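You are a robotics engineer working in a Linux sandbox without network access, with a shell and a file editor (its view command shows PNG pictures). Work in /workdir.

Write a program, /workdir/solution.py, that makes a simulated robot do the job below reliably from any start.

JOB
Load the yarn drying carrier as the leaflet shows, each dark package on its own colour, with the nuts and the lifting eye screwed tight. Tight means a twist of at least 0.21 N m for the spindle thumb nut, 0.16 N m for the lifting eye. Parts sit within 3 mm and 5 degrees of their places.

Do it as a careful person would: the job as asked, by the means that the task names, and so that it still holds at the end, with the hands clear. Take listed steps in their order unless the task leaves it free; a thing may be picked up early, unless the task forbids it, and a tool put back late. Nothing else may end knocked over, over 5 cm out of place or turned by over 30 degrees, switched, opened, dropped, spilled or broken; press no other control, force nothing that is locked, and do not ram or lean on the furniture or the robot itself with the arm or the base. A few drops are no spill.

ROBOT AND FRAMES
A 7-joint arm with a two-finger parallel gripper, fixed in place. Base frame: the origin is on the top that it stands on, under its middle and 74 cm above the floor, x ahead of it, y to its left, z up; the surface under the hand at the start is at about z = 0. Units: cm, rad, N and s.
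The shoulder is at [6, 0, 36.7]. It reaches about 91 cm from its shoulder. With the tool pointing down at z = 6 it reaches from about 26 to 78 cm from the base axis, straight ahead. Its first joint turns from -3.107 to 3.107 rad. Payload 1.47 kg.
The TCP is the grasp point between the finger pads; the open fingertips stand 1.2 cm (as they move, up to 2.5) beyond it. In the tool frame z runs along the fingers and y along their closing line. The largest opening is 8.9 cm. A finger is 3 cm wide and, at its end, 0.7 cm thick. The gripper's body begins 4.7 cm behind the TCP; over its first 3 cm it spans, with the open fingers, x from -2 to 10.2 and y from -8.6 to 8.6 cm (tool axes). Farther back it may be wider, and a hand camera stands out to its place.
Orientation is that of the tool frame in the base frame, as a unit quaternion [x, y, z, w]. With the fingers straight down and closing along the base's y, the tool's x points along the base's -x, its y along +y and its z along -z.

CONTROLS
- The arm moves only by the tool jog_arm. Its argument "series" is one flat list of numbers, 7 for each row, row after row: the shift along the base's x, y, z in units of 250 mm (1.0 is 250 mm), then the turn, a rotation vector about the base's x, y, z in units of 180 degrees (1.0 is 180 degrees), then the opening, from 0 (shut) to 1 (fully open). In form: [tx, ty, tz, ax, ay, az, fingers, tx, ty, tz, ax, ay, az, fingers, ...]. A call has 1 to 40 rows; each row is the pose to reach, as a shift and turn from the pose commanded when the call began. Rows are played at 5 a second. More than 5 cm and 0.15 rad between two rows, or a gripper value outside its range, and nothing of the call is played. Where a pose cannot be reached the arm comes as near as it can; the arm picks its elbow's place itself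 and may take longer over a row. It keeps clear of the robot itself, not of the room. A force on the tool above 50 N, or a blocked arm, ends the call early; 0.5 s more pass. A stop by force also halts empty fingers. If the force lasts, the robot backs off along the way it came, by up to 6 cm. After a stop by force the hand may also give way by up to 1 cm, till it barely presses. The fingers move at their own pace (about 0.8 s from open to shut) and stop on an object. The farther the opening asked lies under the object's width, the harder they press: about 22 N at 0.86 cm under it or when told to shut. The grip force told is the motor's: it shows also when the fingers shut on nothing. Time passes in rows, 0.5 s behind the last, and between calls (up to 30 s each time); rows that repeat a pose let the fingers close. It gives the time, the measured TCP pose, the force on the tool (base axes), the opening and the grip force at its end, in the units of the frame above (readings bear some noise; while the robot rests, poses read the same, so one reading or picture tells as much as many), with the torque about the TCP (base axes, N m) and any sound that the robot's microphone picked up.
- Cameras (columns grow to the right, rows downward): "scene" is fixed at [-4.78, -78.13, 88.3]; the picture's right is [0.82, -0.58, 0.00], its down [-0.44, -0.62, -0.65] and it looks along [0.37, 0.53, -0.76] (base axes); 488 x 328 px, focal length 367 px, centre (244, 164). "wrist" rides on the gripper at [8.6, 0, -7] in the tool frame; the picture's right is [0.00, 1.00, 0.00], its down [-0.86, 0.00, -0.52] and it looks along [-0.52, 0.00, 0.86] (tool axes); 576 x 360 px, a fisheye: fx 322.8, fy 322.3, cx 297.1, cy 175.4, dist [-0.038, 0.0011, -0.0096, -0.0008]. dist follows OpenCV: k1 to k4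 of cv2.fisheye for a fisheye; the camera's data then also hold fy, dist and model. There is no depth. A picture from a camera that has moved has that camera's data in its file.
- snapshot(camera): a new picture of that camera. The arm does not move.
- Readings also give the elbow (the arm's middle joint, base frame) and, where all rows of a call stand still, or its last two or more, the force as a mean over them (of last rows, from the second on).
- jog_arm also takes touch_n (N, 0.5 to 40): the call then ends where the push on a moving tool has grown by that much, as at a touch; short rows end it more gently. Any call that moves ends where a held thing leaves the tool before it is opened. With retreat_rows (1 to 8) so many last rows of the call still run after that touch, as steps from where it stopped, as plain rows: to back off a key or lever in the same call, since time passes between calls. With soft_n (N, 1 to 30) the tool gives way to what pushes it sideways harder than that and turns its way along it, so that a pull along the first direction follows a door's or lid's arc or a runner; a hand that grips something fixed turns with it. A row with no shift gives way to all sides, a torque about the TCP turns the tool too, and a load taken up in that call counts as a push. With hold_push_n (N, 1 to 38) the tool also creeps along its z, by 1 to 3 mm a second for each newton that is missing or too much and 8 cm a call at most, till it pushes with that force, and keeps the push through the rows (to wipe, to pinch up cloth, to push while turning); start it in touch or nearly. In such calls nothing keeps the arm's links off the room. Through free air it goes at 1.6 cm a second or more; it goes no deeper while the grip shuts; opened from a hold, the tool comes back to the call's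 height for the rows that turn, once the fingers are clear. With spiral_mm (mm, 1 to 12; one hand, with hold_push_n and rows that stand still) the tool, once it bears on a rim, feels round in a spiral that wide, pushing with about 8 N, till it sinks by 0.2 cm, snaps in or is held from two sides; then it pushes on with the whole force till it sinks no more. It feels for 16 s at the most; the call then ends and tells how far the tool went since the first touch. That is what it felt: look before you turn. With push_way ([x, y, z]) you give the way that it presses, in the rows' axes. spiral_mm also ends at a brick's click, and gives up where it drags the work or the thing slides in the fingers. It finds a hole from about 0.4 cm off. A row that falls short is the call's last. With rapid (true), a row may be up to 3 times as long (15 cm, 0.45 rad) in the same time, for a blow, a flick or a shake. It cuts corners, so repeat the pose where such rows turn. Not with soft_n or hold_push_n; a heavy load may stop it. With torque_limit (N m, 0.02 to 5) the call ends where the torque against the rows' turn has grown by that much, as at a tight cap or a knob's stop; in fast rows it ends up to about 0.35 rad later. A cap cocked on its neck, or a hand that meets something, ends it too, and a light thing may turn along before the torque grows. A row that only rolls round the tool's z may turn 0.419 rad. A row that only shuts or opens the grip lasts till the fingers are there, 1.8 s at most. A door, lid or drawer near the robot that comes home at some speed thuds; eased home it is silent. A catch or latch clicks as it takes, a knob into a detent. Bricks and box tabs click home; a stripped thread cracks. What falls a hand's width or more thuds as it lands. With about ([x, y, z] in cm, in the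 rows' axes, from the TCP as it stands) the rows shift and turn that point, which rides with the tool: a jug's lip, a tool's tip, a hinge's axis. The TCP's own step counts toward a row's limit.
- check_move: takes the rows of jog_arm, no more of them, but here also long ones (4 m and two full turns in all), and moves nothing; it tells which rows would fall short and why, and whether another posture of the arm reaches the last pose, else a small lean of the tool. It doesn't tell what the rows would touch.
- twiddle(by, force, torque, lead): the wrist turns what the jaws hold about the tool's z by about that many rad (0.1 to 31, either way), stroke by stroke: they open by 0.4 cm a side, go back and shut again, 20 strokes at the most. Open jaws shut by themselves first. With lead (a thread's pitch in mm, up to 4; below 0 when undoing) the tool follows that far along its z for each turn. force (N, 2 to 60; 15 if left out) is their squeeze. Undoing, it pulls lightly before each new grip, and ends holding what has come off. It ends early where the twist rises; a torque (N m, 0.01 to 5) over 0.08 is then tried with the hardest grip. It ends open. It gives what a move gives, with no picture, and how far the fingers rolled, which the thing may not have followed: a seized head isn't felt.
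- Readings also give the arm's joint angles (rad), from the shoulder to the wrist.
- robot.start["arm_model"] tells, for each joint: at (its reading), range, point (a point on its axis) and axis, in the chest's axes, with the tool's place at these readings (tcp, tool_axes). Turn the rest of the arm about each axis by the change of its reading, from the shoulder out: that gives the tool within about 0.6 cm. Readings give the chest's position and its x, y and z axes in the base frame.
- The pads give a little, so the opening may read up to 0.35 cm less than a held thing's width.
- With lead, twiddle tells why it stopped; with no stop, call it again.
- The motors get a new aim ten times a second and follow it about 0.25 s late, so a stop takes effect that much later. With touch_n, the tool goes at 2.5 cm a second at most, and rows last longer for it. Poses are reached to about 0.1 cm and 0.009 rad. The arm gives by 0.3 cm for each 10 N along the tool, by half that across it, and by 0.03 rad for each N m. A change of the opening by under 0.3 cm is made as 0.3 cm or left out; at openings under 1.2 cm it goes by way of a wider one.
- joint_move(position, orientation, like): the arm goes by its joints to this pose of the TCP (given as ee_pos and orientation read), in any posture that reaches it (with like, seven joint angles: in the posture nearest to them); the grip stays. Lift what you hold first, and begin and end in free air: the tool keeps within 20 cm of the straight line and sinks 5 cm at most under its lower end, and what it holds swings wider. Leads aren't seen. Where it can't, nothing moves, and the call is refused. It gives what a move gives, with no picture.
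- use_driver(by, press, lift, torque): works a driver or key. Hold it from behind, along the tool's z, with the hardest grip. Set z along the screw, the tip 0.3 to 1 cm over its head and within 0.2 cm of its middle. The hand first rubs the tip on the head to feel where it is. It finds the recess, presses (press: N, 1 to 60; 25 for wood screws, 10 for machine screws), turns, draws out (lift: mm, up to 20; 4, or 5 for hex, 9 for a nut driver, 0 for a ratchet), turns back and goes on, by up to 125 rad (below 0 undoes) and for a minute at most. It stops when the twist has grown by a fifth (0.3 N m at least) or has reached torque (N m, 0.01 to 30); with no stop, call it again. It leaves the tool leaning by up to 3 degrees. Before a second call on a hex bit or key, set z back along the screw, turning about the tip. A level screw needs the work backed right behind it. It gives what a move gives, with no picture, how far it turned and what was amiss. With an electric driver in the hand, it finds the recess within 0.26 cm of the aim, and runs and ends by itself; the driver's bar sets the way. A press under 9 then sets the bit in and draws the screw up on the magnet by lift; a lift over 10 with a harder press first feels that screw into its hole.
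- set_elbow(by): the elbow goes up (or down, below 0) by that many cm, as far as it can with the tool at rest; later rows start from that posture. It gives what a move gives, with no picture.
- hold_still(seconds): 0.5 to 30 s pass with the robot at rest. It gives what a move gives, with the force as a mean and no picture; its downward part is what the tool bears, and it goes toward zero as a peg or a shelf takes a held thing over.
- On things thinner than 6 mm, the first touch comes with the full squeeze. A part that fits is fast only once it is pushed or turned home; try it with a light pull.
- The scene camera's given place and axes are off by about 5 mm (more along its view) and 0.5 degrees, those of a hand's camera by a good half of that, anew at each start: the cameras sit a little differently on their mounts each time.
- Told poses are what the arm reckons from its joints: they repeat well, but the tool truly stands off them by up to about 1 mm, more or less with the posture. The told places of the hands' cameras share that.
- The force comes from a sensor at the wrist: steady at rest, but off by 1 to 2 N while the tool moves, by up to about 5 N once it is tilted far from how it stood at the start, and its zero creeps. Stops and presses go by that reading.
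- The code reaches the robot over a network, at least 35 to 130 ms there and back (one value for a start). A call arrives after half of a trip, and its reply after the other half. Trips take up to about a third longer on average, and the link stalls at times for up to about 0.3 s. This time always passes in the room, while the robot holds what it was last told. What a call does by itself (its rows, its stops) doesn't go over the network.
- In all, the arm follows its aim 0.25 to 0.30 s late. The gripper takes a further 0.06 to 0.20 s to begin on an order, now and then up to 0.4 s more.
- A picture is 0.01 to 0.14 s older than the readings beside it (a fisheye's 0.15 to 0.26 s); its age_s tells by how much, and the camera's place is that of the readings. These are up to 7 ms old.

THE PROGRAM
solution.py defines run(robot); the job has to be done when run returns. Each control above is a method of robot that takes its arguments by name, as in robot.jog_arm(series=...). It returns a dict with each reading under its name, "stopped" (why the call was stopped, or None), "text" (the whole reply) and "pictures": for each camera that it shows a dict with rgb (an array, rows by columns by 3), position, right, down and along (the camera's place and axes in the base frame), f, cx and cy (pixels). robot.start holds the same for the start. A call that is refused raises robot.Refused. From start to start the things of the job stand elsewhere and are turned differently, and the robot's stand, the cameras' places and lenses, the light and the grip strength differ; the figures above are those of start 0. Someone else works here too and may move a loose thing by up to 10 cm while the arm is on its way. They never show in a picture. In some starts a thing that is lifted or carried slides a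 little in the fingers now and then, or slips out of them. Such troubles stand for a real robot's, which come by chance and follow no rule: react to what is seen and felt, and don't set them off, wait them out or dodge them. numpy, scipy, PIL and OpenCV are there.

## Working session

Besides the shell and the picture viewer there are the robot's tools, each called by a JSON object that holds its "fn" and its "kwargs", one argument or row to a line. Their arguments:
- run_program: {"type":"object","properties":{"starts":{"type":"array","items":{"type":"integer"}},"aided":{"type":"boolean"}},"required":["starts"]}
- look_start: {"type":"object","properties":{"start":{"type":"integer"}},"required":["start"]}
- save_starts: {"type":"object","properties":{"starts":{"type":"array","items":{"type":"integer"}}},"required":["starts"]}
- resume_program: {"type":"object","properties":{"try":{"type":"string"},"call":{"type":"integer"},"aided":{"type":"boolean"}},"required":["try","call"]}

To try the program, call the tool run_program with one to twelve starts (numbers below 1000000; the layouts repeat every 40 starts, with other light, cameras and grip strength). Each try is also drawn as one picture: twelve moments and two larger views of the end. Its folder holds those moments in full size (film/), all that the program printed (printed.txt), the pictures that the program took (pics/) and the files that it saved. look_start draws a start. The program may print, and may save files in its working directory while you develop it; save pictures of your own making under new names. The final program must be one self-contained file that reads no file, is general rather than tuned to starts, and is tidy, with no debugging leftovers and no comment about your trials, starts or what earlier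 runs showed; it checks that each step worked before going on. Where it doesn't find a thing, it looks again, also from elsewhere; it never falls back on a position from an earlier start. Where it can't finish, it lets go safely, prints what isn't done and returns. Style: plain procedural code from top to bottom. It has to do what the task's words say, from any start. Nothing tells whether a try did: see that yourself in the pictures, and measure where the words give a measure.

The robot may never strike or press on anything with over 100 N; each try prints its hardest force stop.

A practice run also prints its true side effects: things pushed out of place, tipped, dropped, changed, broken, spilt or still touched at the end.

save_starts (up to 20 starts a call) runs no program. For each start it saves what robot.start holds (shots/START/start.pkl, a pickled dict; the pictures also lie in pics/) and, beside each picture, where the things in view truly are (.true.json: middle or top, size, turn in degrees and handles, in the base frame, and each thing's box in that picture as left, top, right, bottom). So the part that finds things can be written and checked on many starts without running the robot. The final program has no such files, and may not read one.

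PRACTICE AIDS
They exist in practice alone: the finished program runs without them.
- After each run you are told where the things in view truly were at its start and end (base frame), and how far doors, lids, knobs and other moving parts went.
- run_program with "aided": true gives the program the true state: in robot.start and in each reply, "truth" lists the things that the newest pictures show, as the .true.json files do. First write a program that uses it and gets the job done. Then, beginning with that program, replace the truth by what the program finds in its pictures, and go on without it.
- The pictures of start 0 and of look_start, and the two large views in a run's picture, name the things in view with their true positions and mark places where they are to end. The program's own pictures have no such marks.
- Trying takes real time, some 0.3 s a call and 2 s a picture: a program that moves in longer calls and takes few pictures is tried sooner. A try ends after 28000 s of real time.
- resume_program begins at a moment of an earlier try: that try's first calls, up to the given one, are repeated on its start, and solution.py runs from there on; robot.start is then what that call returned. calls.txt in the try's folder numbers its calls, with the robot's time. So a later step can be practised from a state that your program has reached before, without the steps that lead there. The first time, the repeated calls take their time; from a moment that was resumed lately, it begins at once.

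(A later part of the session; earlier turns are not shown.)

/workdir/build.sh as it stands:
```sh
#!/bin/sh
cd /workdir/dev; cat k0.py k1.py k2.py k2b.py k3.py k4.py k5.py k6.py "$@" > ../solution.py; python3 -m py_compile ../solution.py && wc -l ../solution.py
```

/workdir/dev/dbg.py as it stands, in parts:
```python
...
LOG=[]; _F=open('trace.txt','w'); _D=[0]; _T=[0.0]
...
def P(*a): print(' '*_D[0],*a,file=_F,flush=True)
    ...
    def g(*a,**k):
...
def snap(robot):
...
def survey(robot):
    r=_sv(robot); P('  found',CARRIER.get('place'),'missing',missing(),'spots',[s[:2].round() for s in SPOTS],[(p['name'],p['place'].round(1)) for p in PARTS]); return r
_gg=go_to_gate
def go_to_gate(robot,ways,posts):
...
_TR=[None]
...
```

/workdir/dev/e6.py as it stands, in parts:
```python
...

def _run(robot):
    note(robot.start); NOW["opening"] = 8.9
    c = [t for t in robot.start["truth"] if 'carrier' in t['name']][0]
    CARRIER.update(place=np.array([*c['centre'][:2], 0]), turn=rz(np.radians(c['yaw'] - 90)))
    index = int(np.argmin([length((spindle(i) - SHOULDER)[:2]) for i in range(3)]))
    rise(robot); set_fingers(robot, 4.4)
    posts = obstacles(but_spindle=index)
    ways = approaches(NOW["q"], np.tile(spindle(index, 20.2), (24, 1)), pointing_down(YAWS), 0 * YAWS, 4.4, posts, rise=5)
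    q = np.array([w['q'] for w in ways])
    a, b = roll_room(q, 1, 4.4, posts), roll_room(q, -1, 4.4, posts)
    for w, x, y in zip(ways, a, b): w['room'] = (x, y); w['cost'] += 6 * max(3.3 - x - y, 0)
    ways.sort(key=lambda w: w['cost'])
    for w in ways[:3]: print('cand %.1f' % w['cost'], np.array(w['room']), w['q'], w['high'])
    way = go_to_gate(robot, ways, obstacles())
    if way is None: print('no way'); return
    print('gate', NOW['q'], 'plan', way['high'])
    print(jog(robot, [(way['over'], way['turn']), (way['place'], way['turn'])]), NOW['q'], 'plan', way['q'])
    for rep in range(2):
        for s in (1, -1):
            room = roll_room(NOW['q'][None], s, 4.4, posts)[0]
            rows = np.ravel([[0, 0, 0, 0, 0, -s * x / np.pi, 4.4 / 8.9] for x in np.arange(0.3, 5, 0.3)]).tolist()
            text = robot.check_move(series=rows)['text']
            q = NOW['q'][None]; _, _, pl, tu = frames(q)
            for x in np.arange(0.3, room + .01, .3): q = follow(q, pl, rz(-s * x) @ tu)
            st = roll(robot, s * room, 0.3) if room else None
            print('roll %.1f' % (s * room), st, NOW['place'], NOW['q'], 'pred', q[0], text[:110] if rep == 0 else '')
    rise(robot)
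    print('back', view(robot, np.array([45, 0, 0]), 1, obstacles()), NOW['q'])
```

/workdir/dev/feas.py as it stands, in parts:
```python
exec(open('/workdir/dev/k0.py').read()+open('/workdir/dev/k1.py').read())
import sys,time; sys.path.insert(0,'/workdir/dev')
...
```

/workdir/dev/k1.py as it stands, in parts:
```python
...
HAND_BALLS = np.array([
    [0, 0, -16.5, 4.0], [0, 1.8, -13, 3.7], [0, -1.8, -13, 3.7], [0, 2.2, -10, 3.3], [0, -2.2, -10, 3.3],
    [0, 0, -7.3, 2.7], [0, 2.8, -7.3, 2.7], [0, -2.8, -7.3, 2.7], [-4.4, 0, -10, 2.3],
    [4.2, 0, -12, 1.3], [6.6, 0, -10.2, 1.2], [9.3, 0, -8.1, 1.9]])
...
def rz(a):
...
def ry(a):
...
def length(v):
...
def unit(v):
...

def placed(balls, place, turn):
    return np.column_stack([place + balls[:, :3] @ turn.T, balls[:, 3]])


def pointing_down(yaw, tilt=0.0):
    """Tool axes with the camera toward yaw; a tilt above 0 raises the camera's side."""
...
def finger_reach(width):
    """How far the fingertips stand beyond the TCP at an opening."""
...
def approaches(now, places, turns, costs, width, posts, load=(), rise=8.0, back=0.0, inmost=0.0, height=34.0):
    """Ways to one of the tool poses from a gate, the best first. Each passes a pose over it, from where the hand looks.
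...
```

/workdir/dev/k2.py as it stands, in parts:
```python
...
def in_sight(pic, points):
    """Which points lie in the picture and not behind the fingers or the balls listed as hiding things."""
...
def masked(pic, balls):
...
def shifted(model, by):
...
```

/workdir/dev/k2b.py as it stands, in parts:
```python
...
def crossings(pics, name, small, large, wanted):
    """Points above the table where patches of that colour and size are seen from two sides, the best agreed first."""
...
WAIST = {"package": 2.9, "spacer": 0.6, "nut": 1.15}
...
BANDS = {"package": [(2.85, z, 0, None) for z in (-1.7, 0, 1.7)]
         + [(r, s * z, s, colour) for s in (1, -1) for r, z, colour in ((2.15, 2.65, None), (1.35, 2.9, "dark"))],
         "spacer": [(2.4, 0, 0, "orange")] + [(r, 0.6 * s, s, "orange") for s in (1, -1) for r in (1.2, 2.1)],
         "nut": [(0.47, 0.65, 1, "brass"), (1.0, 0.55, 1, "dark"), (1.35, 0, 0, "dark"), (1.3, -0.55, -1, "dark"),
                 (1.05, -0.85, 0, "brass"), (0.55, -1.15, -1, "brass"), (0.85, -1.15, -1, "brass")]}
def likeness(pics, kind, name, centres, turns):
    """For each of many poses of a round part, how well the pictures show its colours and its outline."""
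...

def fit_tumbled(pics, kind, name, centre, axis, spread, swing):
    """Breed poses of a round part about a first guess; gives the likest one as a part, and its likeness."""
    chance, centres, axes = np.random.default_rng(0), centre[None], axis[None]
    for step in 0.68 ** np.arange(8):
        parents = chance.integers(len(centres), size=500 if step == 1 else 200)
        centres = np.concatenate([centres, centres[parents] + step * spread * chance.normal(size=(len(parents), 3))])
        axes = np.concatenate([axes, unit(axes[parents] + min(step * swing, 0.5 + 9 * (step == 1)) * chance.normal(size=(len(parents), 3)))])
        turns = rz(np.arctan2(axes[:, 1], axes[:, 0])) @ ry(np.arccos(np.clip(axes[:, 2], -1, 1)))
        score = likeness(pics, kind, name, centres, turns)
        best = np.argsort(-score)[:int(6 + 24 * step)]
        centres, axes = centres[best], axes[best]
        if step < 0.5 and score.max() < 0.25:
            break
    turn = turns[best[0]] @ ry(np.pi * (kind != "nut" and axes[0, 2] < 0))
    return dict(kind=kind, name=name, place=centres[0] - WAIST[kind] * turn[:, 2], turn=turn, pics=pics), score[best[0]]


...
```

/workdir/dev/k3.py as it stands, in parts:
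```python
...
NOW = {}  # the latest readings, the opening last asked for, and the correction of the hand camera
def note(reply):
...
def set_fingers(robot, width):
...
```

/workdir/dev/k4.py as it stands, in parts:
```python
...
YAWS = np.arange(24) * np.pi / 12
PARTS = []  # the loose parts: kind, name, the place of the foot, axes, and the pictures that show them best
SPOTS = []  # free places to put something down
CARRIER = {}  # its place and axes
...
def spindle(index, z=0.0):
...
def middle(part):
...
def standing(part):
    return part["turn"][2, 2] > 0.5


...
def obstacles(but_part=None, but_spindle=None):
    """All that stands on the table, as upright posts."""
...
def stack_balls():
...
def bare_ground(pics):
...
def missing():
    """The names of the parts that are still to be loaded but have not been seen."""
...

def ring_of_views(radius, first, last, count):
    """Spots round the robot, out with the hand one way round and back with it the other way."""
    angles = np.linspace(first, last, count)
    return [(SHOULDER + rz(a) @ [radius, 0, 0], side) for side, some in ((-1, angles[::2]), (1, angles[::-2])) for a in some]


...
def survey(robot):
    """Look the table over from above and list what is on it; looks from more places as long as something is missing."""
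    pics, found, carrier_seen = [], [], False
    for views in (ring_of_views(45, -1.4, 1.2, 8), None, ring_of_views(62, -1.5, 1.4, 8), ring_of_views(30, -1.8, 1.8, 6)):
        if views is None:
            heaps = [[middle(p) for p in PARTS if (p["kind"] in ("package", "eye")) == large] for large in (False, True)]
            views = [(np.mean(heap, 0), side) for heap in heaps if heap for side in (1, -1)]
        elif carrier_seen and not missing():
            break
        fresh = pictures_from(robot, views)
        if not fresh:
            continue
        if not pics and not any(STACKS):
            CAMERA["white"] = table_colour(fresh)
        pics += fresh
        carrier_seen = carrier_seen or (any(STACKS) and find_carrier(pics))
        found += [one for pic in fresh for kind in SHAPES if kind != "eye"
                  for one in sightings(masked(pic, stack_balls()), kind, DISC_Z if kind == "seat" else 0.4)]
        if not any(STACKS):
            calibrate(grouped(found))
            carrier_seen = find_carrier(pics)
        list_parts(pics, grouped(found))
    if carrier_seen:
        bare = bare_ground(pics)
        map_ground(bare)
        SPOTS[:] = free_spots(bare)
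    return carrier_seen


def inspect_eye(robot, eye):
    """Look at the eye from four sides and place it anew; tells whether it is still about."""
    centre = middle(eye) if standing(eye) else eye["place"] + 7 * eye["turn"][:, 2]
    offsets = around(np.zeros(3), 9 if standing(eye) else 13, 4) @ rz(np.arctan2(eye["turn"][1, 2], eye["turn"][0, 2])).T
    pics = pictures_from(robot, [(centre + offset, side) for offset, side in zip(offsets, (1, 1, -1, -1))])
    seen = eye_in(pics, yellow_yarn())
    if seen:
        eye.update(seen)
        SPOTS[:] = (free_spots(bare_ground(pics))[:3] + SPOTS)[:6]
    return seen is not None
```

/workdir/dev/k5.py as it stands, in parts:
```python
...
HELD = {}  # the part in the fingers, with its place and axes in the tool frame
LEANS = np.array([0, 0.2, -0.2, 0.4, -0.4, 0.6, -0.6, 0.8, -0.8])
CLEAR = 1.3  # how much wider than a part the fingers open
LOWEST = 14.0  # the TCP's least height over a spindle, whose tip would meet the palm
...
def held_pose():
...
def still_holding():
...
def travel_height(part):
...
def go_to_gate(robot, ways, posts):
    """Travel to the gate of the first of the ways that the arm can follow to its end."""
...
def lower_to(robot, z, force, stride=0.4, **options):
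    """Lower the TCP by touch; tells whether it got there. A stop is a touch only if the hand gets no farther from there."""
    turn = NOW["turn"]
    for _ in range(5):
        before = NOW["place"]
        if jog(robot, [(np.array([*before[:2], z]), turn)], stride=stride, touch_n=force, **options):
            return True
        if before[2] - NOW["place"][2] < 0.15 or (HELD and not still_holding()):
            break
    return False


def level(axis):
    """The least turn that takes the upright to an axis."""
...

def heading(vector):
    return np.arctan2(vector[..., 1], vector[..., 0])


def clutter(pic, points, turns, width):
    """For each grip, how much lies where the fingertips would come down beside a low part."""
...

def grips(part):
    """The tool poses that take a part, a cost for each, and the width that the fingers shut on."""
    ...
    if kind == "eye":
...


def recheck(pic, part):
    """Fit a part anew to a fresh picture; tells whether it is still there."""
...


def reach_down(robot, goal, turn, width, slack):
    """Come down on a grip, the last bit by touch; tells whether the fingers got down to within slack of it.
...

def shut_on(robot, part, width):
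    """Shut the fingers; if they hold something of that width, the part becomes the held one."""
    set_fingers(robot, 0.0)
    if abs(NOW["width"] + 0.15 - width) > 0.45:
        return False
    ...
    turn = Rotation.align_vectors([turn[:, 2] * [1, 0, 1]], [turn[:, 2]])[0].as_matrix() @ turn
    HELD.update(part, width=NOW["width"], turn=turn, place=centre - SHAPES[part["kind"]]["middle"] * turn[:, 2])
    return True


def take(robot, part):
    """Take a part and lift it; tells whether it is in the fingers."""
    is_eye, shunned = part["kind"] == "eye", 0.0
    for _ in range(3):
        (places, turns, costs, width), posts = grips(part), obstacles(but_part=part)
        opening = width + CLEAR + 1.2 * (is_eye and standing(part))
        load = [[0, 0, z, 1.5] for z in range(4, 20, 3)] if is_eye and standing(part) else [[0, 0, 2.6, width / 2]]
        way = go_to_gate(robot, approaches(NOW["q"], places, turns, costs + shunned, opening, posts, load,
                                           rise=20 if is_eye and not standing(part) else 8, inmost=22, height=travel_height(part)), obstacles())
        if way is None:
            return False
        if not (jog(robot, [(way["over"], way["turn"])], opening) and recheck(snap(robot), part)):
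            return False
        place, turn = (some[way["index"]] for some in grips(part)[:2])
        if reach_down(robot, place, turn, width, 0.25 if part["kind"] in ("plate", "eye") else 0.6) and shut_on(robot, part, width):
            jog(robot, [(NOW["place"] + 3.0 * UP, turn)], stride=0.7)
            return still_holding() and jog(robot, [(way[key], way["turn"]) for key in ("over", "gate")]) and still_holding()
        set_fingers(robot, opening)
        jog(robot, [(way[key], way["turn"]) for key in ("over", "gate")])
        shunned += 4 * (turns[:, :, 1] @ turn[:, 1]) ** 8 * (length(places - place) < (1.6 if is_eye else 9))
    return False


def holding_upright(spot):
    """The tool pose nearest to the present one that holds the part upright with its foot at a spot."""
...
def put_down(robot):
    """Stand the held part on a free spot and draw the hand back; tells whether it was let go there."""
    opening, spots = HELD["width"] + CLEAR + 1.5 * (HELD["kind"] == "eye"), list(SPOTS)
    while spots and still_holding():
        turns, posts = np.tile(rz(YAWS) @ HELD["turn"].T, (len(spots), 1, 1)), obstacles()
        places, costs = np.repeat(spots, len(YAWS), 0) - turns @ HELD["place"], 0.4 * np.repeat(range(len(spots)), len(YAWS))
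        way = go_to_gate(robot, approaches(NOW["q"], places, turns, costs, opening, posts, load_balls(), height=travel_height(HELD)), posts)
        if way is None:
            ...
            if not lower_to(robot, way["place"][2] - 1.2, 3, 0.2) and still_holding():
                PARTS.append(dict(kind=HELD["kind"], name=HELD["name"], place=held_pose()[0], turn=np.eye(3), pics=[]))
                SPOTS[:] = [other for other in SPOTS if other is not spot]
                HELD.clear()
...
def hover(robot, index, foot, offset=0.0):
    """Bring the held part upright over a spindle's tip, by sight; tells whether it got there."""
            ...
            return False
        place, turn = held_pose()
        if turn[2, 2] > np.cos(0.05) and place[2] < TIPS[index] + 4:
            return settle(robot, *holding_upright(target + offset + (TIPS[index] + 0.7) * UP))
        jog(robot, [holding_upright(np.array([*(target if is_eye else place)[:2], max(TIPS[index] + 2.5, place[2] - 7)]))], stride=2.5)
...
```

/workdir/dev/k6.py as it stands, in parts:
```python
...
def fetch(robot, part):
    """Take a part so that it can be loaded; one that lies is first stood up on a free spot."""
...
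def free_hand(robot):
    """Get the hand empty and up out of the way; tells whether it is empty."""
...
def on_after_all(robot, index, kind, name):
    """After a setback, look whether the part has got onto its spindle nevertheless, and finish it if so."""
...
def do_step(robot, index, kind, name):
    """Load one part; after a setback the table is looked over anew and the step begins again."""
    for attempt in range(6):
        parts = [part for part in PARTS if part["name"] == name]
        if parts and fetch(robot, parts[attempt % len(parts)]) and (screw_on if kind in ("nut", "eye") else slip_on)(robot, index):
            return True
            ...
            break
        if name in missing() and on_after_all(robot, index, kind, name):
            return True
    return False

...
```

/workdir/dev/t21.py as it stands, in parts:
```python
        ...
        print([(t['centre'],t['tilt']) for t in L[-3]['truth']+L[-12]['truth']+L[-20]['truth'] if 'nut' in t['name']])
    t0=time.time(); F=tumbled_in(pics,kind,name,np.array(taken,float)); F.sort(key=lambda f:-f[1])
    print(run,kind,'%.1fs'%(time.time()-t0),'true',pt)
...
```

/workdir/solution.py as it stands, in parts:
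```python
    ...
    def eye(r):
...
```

View /workdir/pics/m.png

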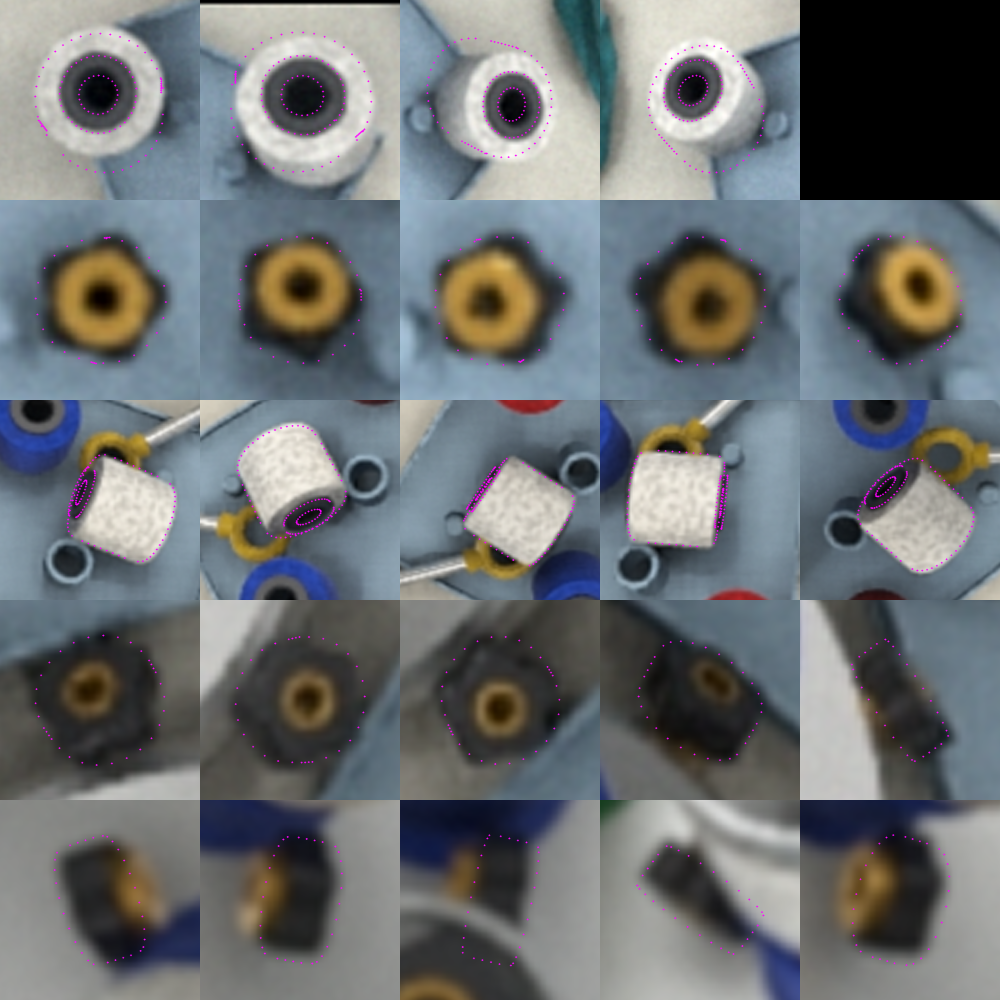

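```bash
cd /workdir; python3 - <<'E'
s=open('dev/k2b.py').read()
a=s.index('def fit_tumbled')
s=s[:a]+'''def fit_tumbled(pics, kind, name, waist, axis, spread, swing):
    """Breed poses of a round part about a first guess; gives the likest one as a part, with its likeness."""
    chance, centres, axes = np.random.default_rng(0), waist[None], axis[None]
    for step in 0.72 ** np.arange(9):
        parents = chance.integers(len(centres), size=500 if step == 1 else 200)
        noise = chance.normal(size=(3, len(parents), 3))
        swung = unit(axes[parents] + (swing if step == 1 else step * min(swing, 0.7)) * noise[0])
        pivots = WAIST[kind] * np.sign(noise[1, :, :1]) * (noise[1, :, 1:2] > 0) * (step < 1)
        centres = np.concatenate([centres, centres[parents] + step * spread * noise[2] + pivots * (axes[parents] - swung)])
        axes = np.concatenate([axes, swung])
        turns = rz(heading(axes)) @ ry(np.arccos(np.clip(axes[:, 2], -1, 1)))
        score = likeness(pics, kind, name, centres, turns)
        best = np.argsort(-score)[:int(5 + 25 * step)]
        centres, axes = centres[best], axes[best]
        if step < 0.5 and score.max() < 0.25:
            break
    turn = turns[best[0]] @ ry(np.pi * (kind != "nut" and axes[0, 2] < 0))
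    return dict(kind=kind, name=name, place=centres[0] - WAIST[kind] * turn[:, 2], turn=turn, pics=pics, likeness=score.max())


def tumbled_in(pics, kind, name, taken):
    """Round parts that lean, lie or stand on their heads, away from the places that are taken; the likest first."""
    marks = {"nut": [("dark", 1.8, 4.4), ("brass", 0.6, 2.6)], "spacer": [("orange", 3.5, 6.5)]}.get(kind, [(name, 4.5, 9.5)])
    found = []
    for colour, small, large in marks + [("dark", 1.8, 4.4)] * (name == "white"):
        spread = SHAPES[kind]["radius"] * (0.7 if kind == "package" and colour == "dark" else 0.3)
        for point in crossings(pics, colour, small, large, lambda p: p[2] < 7.5 and length((taken - p)[:, :2]).min() > 2.6):
            seen = sorted((pic for pic in pics if in_sight(pic, point[None])[0]), key=lambda pic: length(pic["position"] - point))[:5]
            if len(seen) > 1:
                found.append(fit_tumbled(seen, kind, name, point, UP, spread, 9.0))
    return sorted((part for part in found if part["likeness"] > 0.42), key=lambda part: -part["likeness"])
'''
open('dev/k2b.py','w').write(s)

s=open('dev/k5.py').read()
h='''def heading(vector):
    return np.arctan2(vector[..., 1], vector[..., 0])


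'''
s=s.replace(h,'')
k1=open('dev/k1.py').read().replace('def placed(balls',h+'def placed(balls'); open('dev/k1.py','w').write(k1)
a=s.index('def grips(part):'); b=s.index('def recheck(')
s=s[:a]+'''def rod_grips(eye):
    """Grips on the lying eye's rod, slanted toward the ring, so that the hand is still above it once the eye is upright."""
    axis, heights, slants = eye["turn"][:, 2], [9.8, 8.5, 11, 7.2, 12.2, 6, 13.2], [0.35, 0.2, 0.5, 0, 0.65, 0.8]
    rank, side, order = (g.ravel() for g in np.meshgrid(range(len(heights)), [1, -1], range(len(slants))))
    slant, points = np.take(slants, order), eye["place"] + np.take(heights, rank)[:, None] * axis
    turns = rz(heading(axis)) @ ry(np.arccos(axis[2])) @ pointing_down((side + 1) * np.pi / 2, side * (slant - np.pi / 2))
    bite = (0.65 - 0.5 * np.sin(slant)) / np.cos(slant)
    places = points - np.einsum("nij,nj->ni", turns, np.stack([-side * np.minimum(2 * slant, 1), 0 * side, finger_reach(1.1) - bite], -1))
    hand = (places - eye["place"])[:, None] + HAND_BALLS[:, :3] @ turns.transpose(0, 2, 1)
    too_low = (hand @ axis - HAND_BALLS[:, 3]).min(1) < 1.5
    return places, turns, 0.3 * (rank + order) + 12 * clutter(eye["pics"][0], points, turns, 1.1) + 100 * too_low


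def waist_grips(part):
    """Grips across a tumbled round part, slanted so that the hand can then turn it toward upright."""
    shape, waist, axis = SHAPES[part["kind"]], WAIST[part["kind"]], part["turn"][:, 2]
    on_head = axis[2] < -0.94
    towards = YAWS[::2] if on_head else [0] if part["kind"] == "nut" else [0, np.pi]
    toward, side, slant, off = (g.ravel() for g in np.meshgrid(towards, [1, -1], np.arange(11) / 10, [-1.1, -0.55, 0, 0.55, 1.1]))
    turns = pointing_down(heading(axis) * (not on_head) + toward + np.pi * (side > 0), side * slant)
    lean = side * (slant - (np.pi if on_head else np.arccos(axis[2] * np.cos(toward))))
    height = shape["radius"] * length(axis[:2]) * (not on_head) + (shape["height"] - waist) * abs(axis[2])
    bite = np.clip((height - 0.15 - (1.5 - off) * np.sin(slant)) / np.cos(slant), -1, 0.6 * shape["radius"])
    inside = np.stack([-side * off, 0 * side, finger_reach(2 * shape["radius"]) - bite], -1)
    places = part["place"] + waist * axis - np.einsum("nij,nj->ni", turns, inside)
    costs = 12 * abs(lean - np.clip(lean, *LOW_LEANS)) + 2 * (slant ** 2 + np.clip(lean, *LOW_LEANS) ** 2) + abs(off)
    return places, turns, costs - costs.min() + 6 * np.maximum(0.6 - bite, 0) + 100 * (bite < 0.1)


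def top_grips(part):
    """Grips from above on a part that stands."""
    kind = part["kind"]
    if kind == "eye":
        yaw, lean = (g.ravel() for g in np.meshgrid(heading(part["turn"][:, 0]) + np.array([0, np.pi]), LEANS[:5]))
        turns = pointing_down(yaw, lean)
        return middle(part) - 1.2 * turns[:, :, 2], turns, 8 * abs(lean)
    yaw, lean = (g.ravel() for g in np.meshgrid(YAWS, LEANS))
    turns, height = part["turn"] @ pointing_down(yaw, lean), {"package": 4.3, "nut": 1.15}.get(kind, 0.6)
    bite = np.clip((height - 0.1 - 1.5 * abs(np.sin(lean))) / np.cos(lean), -0.2, 1.0)
    places = part["place"] + height * part["turn"][:, 2] - (finger_reach(grip_width(part)) - bite)[:, None] * turns[:, :, 2]
    costs = 6 * abs(lean) + 8 * abs(turns[:, 2, 1])
    if kind != "package" and part["pics"]:
        costs += 12 * clutter(part["pics"][0], np.tile(middle(part), (len(yaw), 1)), turns, grip_width(part))
    return places, turns, costs


def grip_width(part):
    return 1.1 if part["kind"] == "eye" else 2 * SHAPES[part["kind"]]["radius"]


'''+s[b:]
s=s.replace('''CLEAR = 1.3  #''','''LOW_LEANS = (-0.65, 0.95)  # how far the hand can lean when it is down on the table
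CLEAR = 1.3  #''')
s=s.replace('''        return True
    edges, lean = shifted(''','''        return True
    if not standing(part):
        axis = part["turn"][:, 2]
        seen = fit_tumbled([pic] + part["pics"][:2], part["kind"], part["name"], part["place"] + WAIST[part["kind"]] * axis, axis, 0.25, 0.1)
        part.update(place=middle(seen) - shape["middle"] * axis)
        return likeness([pic], part["kind"], part["name"], part["place"] + WAIST[part["kind"]] * axis[None], part["turn"][None])[0] > 0.25
    edges, lean = shifted(''')
s=s.replace('''def shut_on(robot, part, width):
    """Shut the fingers; if they hold something of that width, the part becomes the held one."""
    set_fingers(robot, 0.0)
    if abs(NOW["width"] + 0.15 - width) > 0.45:''','''def shut_on(robot, part):
    """Shut the fingers; if they hold something of the part's width, it becomes the held one."""
    set_fingers(robot, 0.0)
    if abs(NOW["width"] + 0.15 - grip_width(part)) > 0.45:''')
s=s.replace('''    HELD.update(part, width=NOW["width"], turn=turn''','''    if part["kind"] in ("package", "spacer") and turn[2, 2] > 0:
        turn = turn @ ry(np.pi)
    HELD.update(part, width=NOW["width"], turn=turn''')
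a=s.index('def take(robot, part):'); b=s.index('def holding_upright(')
s=s[:a]+'''def take(robot, part):
    """Take a part and lift it; tells whether it is in the fingers. A grip that fails is shunned the next time."""
    is_eye, upright, width, shunned = part["kind"] == "eye", standing(part), grip_width(part), 0.0
    grips, opening = top_grips if upright else rod_grips if is_eye else waist_grips, width + CLEAR + 1.2 * (is_eye and upright)
    load = [[0, 0, z, 1.5] for z in range(4, 20, 3)] if is_eye and upright else [[0, 0, 2.6, width / 2]]
    for _ in range(3):
        places, turns, costs = grips(part)
        way = go_to_gate(robot, approaches(NOW["q"], places, turns, costs + shunned, opening, obstacles(but_part=part), load,
                                           rise=20 if is_eye and not upright else 8, inmost=22, height=travel_height(part)), obstacles())
        if way is None or not (jog(robot, [(way["over"], way["turn"])], opening) and recheck(snap(robot), part)):
            return False
        place, turn, _ = (some[way["index"]] for some in grips(part))
        if reach_down(robot, place, turn, width, 0.25 if part["kind"] in ("plate", "eye") else 0.6) and shut_on(robot, part):
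            jog(robot, [(NOW["place"] + 3.0 * UP, turn)], stride=0.7)
            return still_holding() and jog(robot, [(way[key], way["turn"]) for key in ("over", "gate")]) and still_holding()
        set_fingers(robot, opening)
        jog(robot, [(way[key], way["turn"]) for key in ("over", "gate")])
        shunned += 4 * (turns[:, :, 1] @ turn[:, 1]) ** 8 * (length(places - place) < (9 if upright and not is_eye else 1.6))
    return False


'''+s[b:]
s=s.replace('''    """Stand the held part on a free spot and draw the hand back; tells whether it was let go there."""
    opening, spots = HELD["width"] + CLEAR + 1.5 * (HELD["kind"] == "eye"), list(SPOTS)
    while spots and still_holding():
        turns, posts = np.tile(rz(YAWS) @ HELD["turn"].T, (len(spots), 1, 1)), obstacles()
        places, costs = np.repeat(spots, len(YAWS), 0) - turns @ HELD["place"], 0.4 * np.repeat(range(len(spots)), len(YAWS))
''','''    """Set the held part on a free spot, as upright as the hand can turn it, and draw back; tells whether it was let go there."""
    is_eye, spots = HELD["kind"] == "eye", list(SPOTS)
    opening, lean = HELD["width"] + CLEAR + 1.5 * is_eye, np.arctan2(HELD["turn"][0, 2], -HELD["turn"][2, 2])
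    tilt = 0.0 if is_eye else lean - np.clip(lean, *LOW_LEANS)
    while spots and still_holding():
        turns, posts = np.tile(rz(YAWS) @ HELD["turn"].T @ ry(-tilt), (len(spots), 1, 1)), obstacles()
        places = np.repeat(spots, len(YAWS), 0) + grip_width(HELD) / 2 * abs(np.sin(tilt)) * UP - turns @ HELD["place"]
        costs = 0.4 * np.repeat(range(len(spots)), len(YAWS))
''')
s=s.replace('''                PARTS.append(dict(kind=HELD["kind"], name=HELD["name"], place=held_pose()[0], turn=np.eye(3), pics=[]))
''','''                place, turn = held_pose()
                PARTS.append(dict(kind=HELD["kind"], name=HELD["name"], place=place, turn=np.eye(3) if abs(tilt) < 0.5 else turn, pics=[]))
''')
open('dev/k5.py','w').write(s)

s=open('dev/k4.py').read()
s=s.replace('''    return part["turn"][2, 2] > 0.5
''','''    return part["turn"][2, 2] > (0.5 if part["kind"] == "eye" else 0.94)
''')
s=s.replace('''SPOTS = []  #''','''SURVEY = []  # the latest pictures of the whole table
SPOTS = []  #''')
s=s.replace('''    pics, found, carrier_seen = [], [], False
''','''    pics, found, carrier_seen = [], [], False
''').replace('''    if carrier_seen:
        bare = bare_ground(pics)
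''','''    if carrier_seen:
        SURVEY[:], bare = pics, bare_ground(pics)
''')
s=s.replace('''def ring_of_views(''','''def list_tumbled(kind, name):
    """Search the survey for a round part that does not stand upright, and list it."""
    taken = np.array([spindle(index) for index in range(3)] + [middle(part) for part in PARTS])
    if kind in BANDS:
        PARTS.extend(tumbled_in([masked(pic, stack_balls()) for pic in SURVEY], kind, name, taken)[:1])


def ring_of_views(''')
s=s.replace('np.arctan2(eye["turn"][1, 2], eye["turn"][0, 2])','heading(eye["turn"][:, 2])')
open('dev/k4.py','w').write(s)

s=open('dev/k6.py').read()
s=s.replace('''    for attempt in range(6):
        parts = [part for part in PARTS if part["name"] == name]
''','''    for attempt in range(8):
        if all(part["name"] != name for part in PARTS):
            list_tumbled(kind, name)
        parts = [part for part in PARTS if part["name"] == name]
''')
open('dev/k6.py','w').write(s)
s=open('dev/dbg.py').read()
s=s.replace("_gg=go_to_gate","""_lt=list_tumbled
def list_tumbled(kind,name):
    n=len(PARTS); _lt(kind,name); P('tumbled',name,[(middle(p),p['turn'][:,2],round(p['likeness'],2)) for p in PARTS[n:]])
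_gg=go_to_gate""")
open('dev/dbg.py','w').write(s)
E
sed -i "s/; F.sort(key=lambda f:-f\[1\])/; F=[(f,f['likeness']) for f in F]/" dev/t21.py; python3 dev/t21.py
```

```text
014_start7 package 18.1s true [41.5, 61.8, 3.7]
   0.66 [41.55 61.28  3.83] [-0.08 -0.08  0.99] tilt 7
   0.48 [51.15 13.86  2.72] [-0.87  0.11  0.48] tilt 61
014_start7 nut 13.6s true [32.5, -12.1, 1.4]
   0.78 [ 32.49 -12.12   1.62] [-0.15 -0.04 -0.99] tilt 171
   0.75 [ 32.4  -12.11   1.35] [-0.08  0.1  -0.99] tilt 173
   0.64 [ 32.51 -12.03   2.11] [-0.19 -0.   -0.98] tilt 169
   0.48 [23.42 56.9   1.02] [-0.97 -0.12  0.21] tilt 78
014_start9 package 23.0s true [36.9, 25.1, 3.7]
   0.66 [36.82 24.91  4.1 ] [-0.99  0.    0.16] tilt 81
   0.66 [36.8  24.97  4.21] [-0.98  0.02  0.18] tilt 79
   0.43 [ 51.53 -11.92   2.34] [-0.57 -0.71  0.42] tilt 65
014_start23 nut 11.4s true [25.3, -3.6, 1.8]
   0.65 [25.35 -3.7   1.87] [ 0.34 -0.57  0.74] tilt 42
[([24.7, 18.6, 4.0], 90), ([29.0, 17.5, 17.8], 0), ([19.8, 23.9, 17.8], 0), ([24.7, 18.6, 4.0], 90), ([29.0, 17.5, 17.8], 0), ([19.8, 23.9, 17.8], 0), ([24.7, 18.6, 4.0], 90), ([29.0, 17.5, 17.8], 0), ([19.8, 23.9, 17.8], 0)]
022_start21 nut 16.5s true None
   0.49 [24.56 18.69  3.76] [-0.62 -0.78  0.02] tilt 89
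   0.48 [24.54 18.67  3.59] [-0.59 -0.8  -0.01] tilt 91
```

```bash
cd /workdir; python3 - <<'E'
s=open('dev/k6.py').read()
s=s.replace('''        if all(part["name"] != name for part in PARTS):
            list_tumbled(kind, name)
''','')
s=s.replace('''        if name in missing() and on_after_all(robot, index, kind, name):
            return True
''','''        if name in missing():
            if on_after_all(robot, index, kind, name):
                return True
            list_tumbled(kind, name)
''')
open('dev/k6.py','w').write(s)
s=open('dev/k5.py').read()
s=s.replace("bite = np.clip((height - 0.15 - (1.5 - off)","bite = np.clip((height + 0.1 - (1.5 - off)")
s=s.replace("6 * np.maximum(0.6 - bite, 0) + 100 * (bite < 0.1)","6 * np.maximum(0.8 - bite, 0) + 100 * (bite < 0.4)")
open('dev/k5.py','w').write(s)
open('dev/e8.py','w').write('''

def _run(robot):
    note(robot.start); NOW['opening']=8.9; rise(robot); survey(robot)
    seen={tuple(t['centre']):t for l in LOG for t in (l['truth'] or []) if 5<t.get('tilt',0) and 'eye' not in t['name']}
    for t in seen.values():
        kind='nut' if 'nut' in t['name'] else 'package'; name='nut' if kind=='nut' else t['name'].split()[0]
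        P('case',t['name'],t['centre'],t['tilt'])
        part=[p for p in PARTS if p['name']==name and length(middle(p)-t['centre'])<2]
        for attempt in range(4):
            if not part:
                n=len(PARTS); list_tumbled(kind,name); part=PARTS[n:]
            if not part: print('not found'); break
            if fetch(robot,part[0]):
                ok=hover(robot,1,12); robot.snapshot(camera='wrist')
                print(name,'attempt',attempt,'hover',ok,middle(dict(kind=kind,place=held_pose()[0],turn=held_pose()[1])),[(x['centre'],x['tilt']) for x in _TR[0] if x['centre'][2]>15 and x['name']==t['name']])
                free_hand(robot); PARTS[-1]['pics']=[]; break
            free_hand(robot); survey(robot); part=[]
''')
E
./build.sh dbg.py e8.py
```

```text
1660 ../solution.py
```

{"fn": "run_program", "kwargs": {
  "starts": [7,9,23,19,25,36],
  "aided": true
}}

```text
start 7: the program ran to its end; ended at 761 s after 380 calls; force stops 0; side effects: none; picture: runs/030_start7/film.png
truly, at the start (base frame, cm): drying carrier middle [26.7, 23.6, 9.2], turned -85.0 degrees; red yarn package middle [49.0, 52.9, 2.9], turned 86.0 degrees; pink yarn package middle [21.3, 51.7, 3.4], turned -41.0 degrees; package spacer middle [39.5, 5.2, 1.1], turned -90.0 degrees; top plate middle [30.0, 5.2, 1.1], turned -90.0 degrees; green yarn package middle [20.5, 43.1, 3.4], turned -90.0 degrees; yellow yarn package middle [30.0, 43.0, 3.4], turned -90.0 degrees; package spacer middle [37.5, -23.4, 0.6], turned -34.0 degrees; top plate middle [34.5, -2.8, 1.1], turned -53.0 degrees; blue yarn package middle [30.0, 59.0, 3.4], turned -90.0 degrees; white yarn package middle [41.5, 61.8, 3.7], turned 17.0 degrees; package spacer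 middle [39.5, -11.2, 1.1], turned -90.0 degrees; top plate middle [25.7, -20.3, 0.6], turned 117.0 degrees; spindle thumb nut middle [20.5, 5.2, 1.4], turned -90.0 degrees; spindle thumb nut middle [22.6, -1.1, 1.4], turned -100.0 degrees; spindle thumb nut middle [32.5, -12.1, 1.4], turned -175.0 degrees
truly, at the end (base frame, cm): drying carrier middle [26.7, 23.6, 9.2], turned -85.0 degrees; red yarn package middle [49.0, 52.9, 2.9], turned 86.0 degrees; pink yarn package middle [21.3, 51.7, 3.4], turned -41.0 degrees; package spacer middle [39.5, 5.2, 1.1], turned -90.0 degrees; top plate middle [30.0, 5.2, 1.1], turned -90.0 degrees; green yarn package middle [20.5, 43.1, 3.4], turned -90.0 degrees; yellow yarn package middle [30.0, 43.0, 3.4], turned -90.0 degrees; package spacer middle [37.5, -23.4, 0.6], turned -34.0 degrees; top plate middle [34.5, -2.8, 1.1], turned -53.0 degrees; blue yarn package middle [30.0, 59.0, 3.4], turned -90.0 degrees; white yarn package middle [9.4, 44.2, 2.9], turned 1.0 degrees; package spacer middle [39.5, -11.2, 1.1], turned -90.0 degrees; top plate middle [25.7, -20.3, 0.6], turned 117.0 degrees; spindle thumb nut middle [20.5, 5.2, 1.4], turned -90.0 degrees; spindle thumb nut middle [22.6, -1.1, 1.4], turned -100.0 degrees; spindle thumb nut middle [6.8, 33.8, 0.9], turned 175.0 degrees
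white attempt 0 hover True [30.37 18.21 21.86] [([30.6, 18.6, 22.1], 13)]
not found
stacks [0, 0, 0, 0] t 761 cpu 344

start 9: the program ran to its end; ended at 964 s after 439 calls; force stops 0; side effects: none; picture: runs/030_start9/film.png
truly, at the start (base frame, cm): drying carrier middle [25.5, -7.1, 9.2], turned -88.0 degrees; red yarn package middle [41.7, 16.6, 3.5], turned 31.0 degrees; pink yarn package middle [23.0, 25.7, 3.4], turned -88.0 degrees; package spacer middle [34.9, -54.2, 0.6], turned 32.0 degrees; top plate middle [30.0, -24.8, 1.1], turned -90.0 degrees; green yarn package middle [20.6, 13.1, 3.4], turned -90.0 degrees; yellow yarn package middle [33.1, 11.2, 3.4], turned -106.0 degrees; package spacer middle [39.5, -33.0, 1.1], turned -90.0 degrees; top plate middle [30.0, -33.0, 1.1], turned -90.0 degrees; blue yarn package middle [30.0, 29.0, 3.4], turned -90.0 degrees; white yarn package middle [36.9, 25.1, 3.7], turned 44.0 degrees; package spacer middle [39.5, -41.2, 1.1], turned -90.0 degrees; top plate middle [24.4, -55.1, 0.6], turned -77.0 degrees; spindle thumb nut middle [23.3, -26.5, 1.4], turned -143.0 degrees; spindle thumb nut middle [20.5, -33.0, 1.4], turned -90.0 degrees; spindle thumb nut middle [22.5, -41.8, 1.4], turned 60.0 degrees
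truly, at the end (base frame, cm): drying carrier middle [25.5, -7.1, 9.2], turned -88.0 degrees; red yarn package middle [41.7, 16.6, 3.5], turned 31.0 degrees; pink yarn package middle [23.0, 25.7, 3.4], turned -88.0 degrees; package spacer middle [34.9, -54.2, 0.6], turned 32.0 degrees; top plate middle [30.0, -24.8, 1.1], turned -90.0 degrees; green yarn package middle [20.6, 13.1, 3.4], turned -90.0 degrees; yellow yarn package middle [33.1, 11.2, 3.4], turned -106.0 degrees; package spacer middle [39.5, -33.0, 1.1], turned -90.0 degrees; top plate middle [30.0, -33.0, 1.1], turned -90.0 degrees; blue yarn package middle [30.0, 29.0, 3.4], turned -90.0 degrees; white yarn package middle [36.9, 25.1, 3.7], turned 44.0 degrees; package spacer middle [39.5, -41.2, 1.1], turned -90.0 degrees; top plate middle [24.4, -55.1, 0.6], turned -77.0 degrees; spindle thumb nut middle [23.3, -26.5, 1.4], turned -143.0 degrees; spindle thumb nut middle [20.5, -33.0, 1.4], turned -90.0 degrees; spindle thumb nut middle [22.5, -41.8, 1.4], turned 60.0 degrees
stacks [0, 0, 0, 0] t 964 cpu 593

start 23: the program ran to its end; ended at 168 s after 89 calls; force stops 0; side effects: none; picture: runs/030_start23/film.png
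truly, at the start (base frame, cm): drying carrier middle [26.0, 8.3, 9.2], turned -94.0 degrees; red yarn package middle [38.9, 30.0, 3.4], turned -86.0 degrees; pink yarn package middle [18.9, 44.7, 3.4], turned -86.0 degrees; package spacer middle [39.5, -9.8, 1.1], turned -90.0 degrees; top plate middle [30.0, -9.8, 1.1], turned -90.0 degrees; green yarn package middle [20.0, 28.7, 3.4], turned -86.0 degrees; yellow yarn package middle [29.4, 29.3, 3.4], turned -86.0 degrees; package spacer middle [39.5, -18.0, 1.1], turned -90.0 degrees; top plate middle [32.4, -21.6, 1.1], turned -163.0 degrees; blue yarn package middle [28.4, 45.3, 3.4], turned -86.0 degrees; white yarn package middle [37.9, 45.9, 3.4], turned -86.0 degrees; package spacer middle [37.6, -38.7, 0.6], turned -147.0 degrees; top plate middle [25.2, -33.8, 0.6], turned -3.0 degrees; spindle thumb nut middle [25.3, -3.6, 1.8], turned -7.0 degrees; spindle thumb nut middle [20.5, -18.0, 1.4], turned -90.0 degrees; spindle thumb nut middle [21.6, -23.7, 1.4], turned -156.0 degrees
truly, at the end (base frame, cm): drying carrier middle [26.0, 8.3, 9.2], turned -94.0 degrees; red yarn package middle [38.9, 30.0, 3.4], turned -86.0 degrees; pink yarn package middle [18.9, 44.7, 3.4], turned -86.0 degrees; package spacer middle [39.5, -9.8, 1.1], turned -90.0 degrees; top plate middle [30.0, -9.8, 1.1], turned -90.0 degrees; green yarn package middle [20.0, 28.7, 3.4], turned -86.0 degrees; yellow yarn package middle [29.4, 29.3, 3.4], turned -86.0 degrees; package spacer middle [39.5, -18.0, 1.1], turned -90.0 degrees; top plate middle [32.4, -21.6, 1.1], turned -163.0 degrees; blue yarn package middle [28.4, 45.3, 3.4], turned -86.0 degrees; white yarn package middle [37.9, 45.9, 3.4], turned -86.0 degrees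; package spacer middle [37.6, -38.7, 0.6], turned -147.0 degrees; top plate middle [25.2, -33.8, 0.6], turned -3.0 degrees; spindle thumb nut middle [7.7, 35.8, 0.9], turned 155.0 degrees; spindle thumb nut middle [20.5, -18.0, 1.4], turned -90.0 degrees; spindle thumb nut middle [21.6, -23.7, 1.4], turned -156.0 degrees
nut attempt 0 hover True [29.03  2.3  19.82] [([28.4, 2.1, 20.3], 45)]
stacks [0, 0, 0, 0] t 168 cpu 38

start 19: the program ran to its end; ended at 140 s after 75 calls; force stops 0; side effects: none; picture: runs/030_start19/film.png
truly, at the start (base frame, cm): drying carrier middle [27.0, 9.0, 9.2], turned -90.0 degrees; red yarn package middle [39.1, 29.8, 3.4], turned -92.0 degrees; pink yarn package middle [21.0, 49.3, 3.9], turned 126.0 degrees; package spacer middle [39.5, -9.8, 1.1], turned -90.0 degrees; top plate middle [29.8, -14.6, 1.1], turned -13.0 degrees; green yarn package middle [19.5, 38.9, 3.4], turned -8.0 degrees; yellow yarn package middle [26.9, 28.0, 3.5], turned 54.0 degrees; package spacer middle [39.5, -18.0, 1.1], turned -90.0 degrees; top plate middle [39.2, -36.8, 0.6], turned 16.0 degrees; blue yarn package middle [27.9, 41.8, 3.4], turned 151.0 degrees; white yarn package middle [39.7, 45.8, 3.4], turned -92.0 degrees; package spacer middle [23.9, -37.2, 0.6], turned 80.0 degrees; top plate middle [30.0, -26.2, 1.1], turned -90.0 degrees; spindle thumb nut middle [21.9, -7.5, 1.4], turned -82.0 degrees; spindle thumb nut middle [20.5, -18.0, 1.4], turned -90.0 degrees; spindle thumb nut middle [22.2, -25.4, 1.4], turned -14.0 degrees
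truly, at the end (base frame, cm): drying carrier middle [27.0, 9.0, 9.2], turned -90.0 degrees; red yarn package middle [39.1, 29.8, 3.4], turned -92.0 degrees; pink yarn package middle [8.4, 39.6, 2.9], turned 81.0 degrees; package spacer middle [39.5, -9.8, 1.1], turned -90.0 degrees; top plate middle [29.8, -14.6, 1.1], turned -13.0 degrees; green yarn package middle [19.5, 38.9, 3.4], turned -8.0 degrees; yellow yarn package middle [26.9, 28.0, 3.5], turned 54.0 degrees; package spacer middle [39.5, -18.0, 1.1], turned -90.0 degrees; top plate middle [39.2, -36.8, 0.6], turned 16.0 degrees; blue yarn package middle [27.9, 41.8, 3.4], turned 151.0 degrees; white yarn package middle [39.7, 45.8, 3.4], turned -92.0 degrees; package spacer middle [23.9, -37.2, 0.6], turned 80.0 degrees; top plate middle [30.0, -26.2, 1.1], turned -90.0 degrees; spindle thumb nut middle [21.9, -7.5, 1.4], turned -82.0 degrees; spindle thumb nut middle [20.5, -18.0, 1.4], turned -90.0 degrees; spindle thumb nut middle [22.2, -25.4, 1.4], turned -14.0 degrees
pink attempt 0 hover True [30.34  3.34 21.88] [([30.2, 3.2, 22.4], 8)]
stacks [0, 0, 0, 0] t 140 cpu 37

start 25: the program ran to its end; ended at 197 s after 99 calls; force stops 0; side effects: none; picture: runs/030_start25/film.png
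truly, at the start (base frame, cm): drying carrier middle [27.4, 19.1, 9.2], turned -87.0 degrees; red yarn package middle [47.4, 45.5, 3.1], turned -127.0 degrees; pink yarn package middle [20.5, 54.0, 3.4], turned -90.0 degrees; package spacer middle [39.5, 0.2, 1.1], turned -90.0 degrees; top plate middle [30.0, 0.2, 1.1], turned -90.0 degrees; green yarn package middle [22.6, 45.4, 3.4], turned -93.0 degrees; yellow yarn package middle [25.1, 35.8, 3.5], turned 58.0 degrees; package spacer middle [27.5, -24.2, 0.6], turned 148.0 degrees; top plate middle [33.5, -8.1, 1.1], turned 153.0 degrees; blue yarn package middle [30.0, 54.0, 3.4], turned -90.0 degrees; white yarn package middle [39.5, 54.0, 3.4], turned -90.0 degrees; package spacer middle [36.6, -23.6, 0.6], turned -123.0 degrees; top plate middle [30.0, -16.2, 1.1], turned -90.0 degrees; spindle thumb nut middle [20.5, 0.2, 1.4], turned -90.0 degrees; spindle thumb nut middle [20.5, -8.0, 1.4], turned -90.0 degrees; spindle thumb nut middle [22.4, -14.9, 1.4], turned 27.0 degrees
truly, at the end (base frame, cm): drying carrier middle [27.4, 19.1, 9.2], turned -87.0 degrees; red yarn package middle [8.5, 46.1, 2.9], turned -128.0 degrees; pink yarn package middle [20.5, 54.0, 3.4], turned -90.0 degrees; package spacer middle [39.5, 0.2, 1.1], turned -90.0 degrees; green yarn package middle [22.6, 45.4, 3.4], turned -93.0 degrees; yellow yarn package middle [25.1, 35.8, 3.5], turned 58.0 degrees; package spacer middle [27.5, -24.2, 0.6], turned 148.0 degrees; blue yarn package middle [30.0, 54.0, 3.4], turned -90.0 degrees; white yarn package middle [39.5, 54.0, 3.4], turned -90.0 degrees; package spacer middle [36.6, -23.6, 0.6], turned -123.0 degrees; top plate middle [30.0, -16.2, 1.1], turned -90.0 degrees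; spindle thumb nut middle [20.5, 0.2, 1.4], turned -90.0 degrees; spindle thumb nut middle [20.5, -8.0, 1.4], turned -90.0 degrees; spindle thumb nut middle [22.4, -14.9, 1.4], turned 27.0 degrees; lifting eye middle [34.7, 46.0, 10.5], turned -90.0 degrees; package tray middle [30.0, 46.0, 1.8], turned -90.0 degrees
red attempt 0 hover True [31.03 13.52 21.83] [([31.0, 13.6, 21.8], 1)]
stacks [0, 0, 0, 0] t 197 cpu 64

start 36: the program ran to its end; ended at 144 s after 74 calls; force stops 0; side effects: none; picture: runs/030_start36/film.png
truly, at the start (base frame, cm): drying carrier middle [27.0, 24.0, 9.2], turned -90.0 degrees; red yarn package middle [42.5, 34.7, 2.9], turned 71.0 degrees; pink yarn package middle [19.2, 60.6, 3.4], turned -91.0 degrees; package spacer middle [39.5, 5.2, 1.1], turned -90.0 degrees; top plate middle [28.2, -22.7, 0.6], turned -77.0 degrees; green yarn package middle [18.9, 44.6, 3.4], turned -91.0 degrees; yellow yarn package middle [24.2, 52.3, 3.4], turned -20.0 degrees; package spacer middle [32.7, 1.5, 1.1], turned -118.0 degrees; top plate middle [24.5, 6.8, 1.1], turned -119.0 degrees; blue yarn package middle [28.7, 60.5, 3.4], turned -91.0 degrees; white yarn package middle [38.2, 60.3, 3.4], turned -91.0 degrees; package spacer middle [39.5, -11.2, 1.1], turned -90.0 degrees; top plate middle [30.0, -11.2, 1.1], turned -90.0 degrees; spindle thumb nut middle [18.8, -18.7, 0.9], turned -63.0 degrees; spindle thumb nut middle [20.5, -3.0, 1.4], turned -90.0 degrees; spindle thumb nut middle [21.9, -11.5, 1.5], turned -26.0 degrees
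truly, at the end (base frame, cm): drying carrier middle [27.0, 24.0, 9.2], turned -90.0 degrees; red yarn package middle [42.5, 34.7, 2.9], turned 71.0 degrees; pink yarn package middle [19.2, 60.6, 3.4], turned -91.0 degrees; package spacer middle [39.5, 5.2, 1.1], turned -90.0 degrees; top plate middle [28.2, -22.7, 0.6], turned -77.0 degrees; green yarn package middle [18.9, 44.6, 3.4], turned -91.0 degrees; yellow yarn package middle [24.2, 52.3, 3.4], turned -20.0 degrees; package spacer middle [32.7, 1.5, 1.1], turned -117.0 degrees; top plate middle [24.5, 6.8, 1.1], turned -118.0 degrees; blue yarn package middle [28.7, 60.5, 3.4], turned -91.0 degrees; white yarn package middle [38.2, 60.3, 3.4], turned -91.0 degrees; package spacer middle [39.5, -11.2, 1.1], turned -90.0 degrees; top plate middle [30.0, -11.2, 1.1], turned -90.0 degrees; spindle thumb nut middle [18.8, -18.7, 0.9], turned -63.0 degrees; spindle thumb nut middle [20.5, -3.0, 1.4], turned -90.0 degrees; spindle thumb nut middle [8.9, 36.5, 0.9], turned 124.0 degrees
nut attempt 0 hover True [30.31 18.65 19.86] [([30.8, 18.9, 20.0], 7)]
stacks [0, 0, 0, 0] t 144 cpu 40
```

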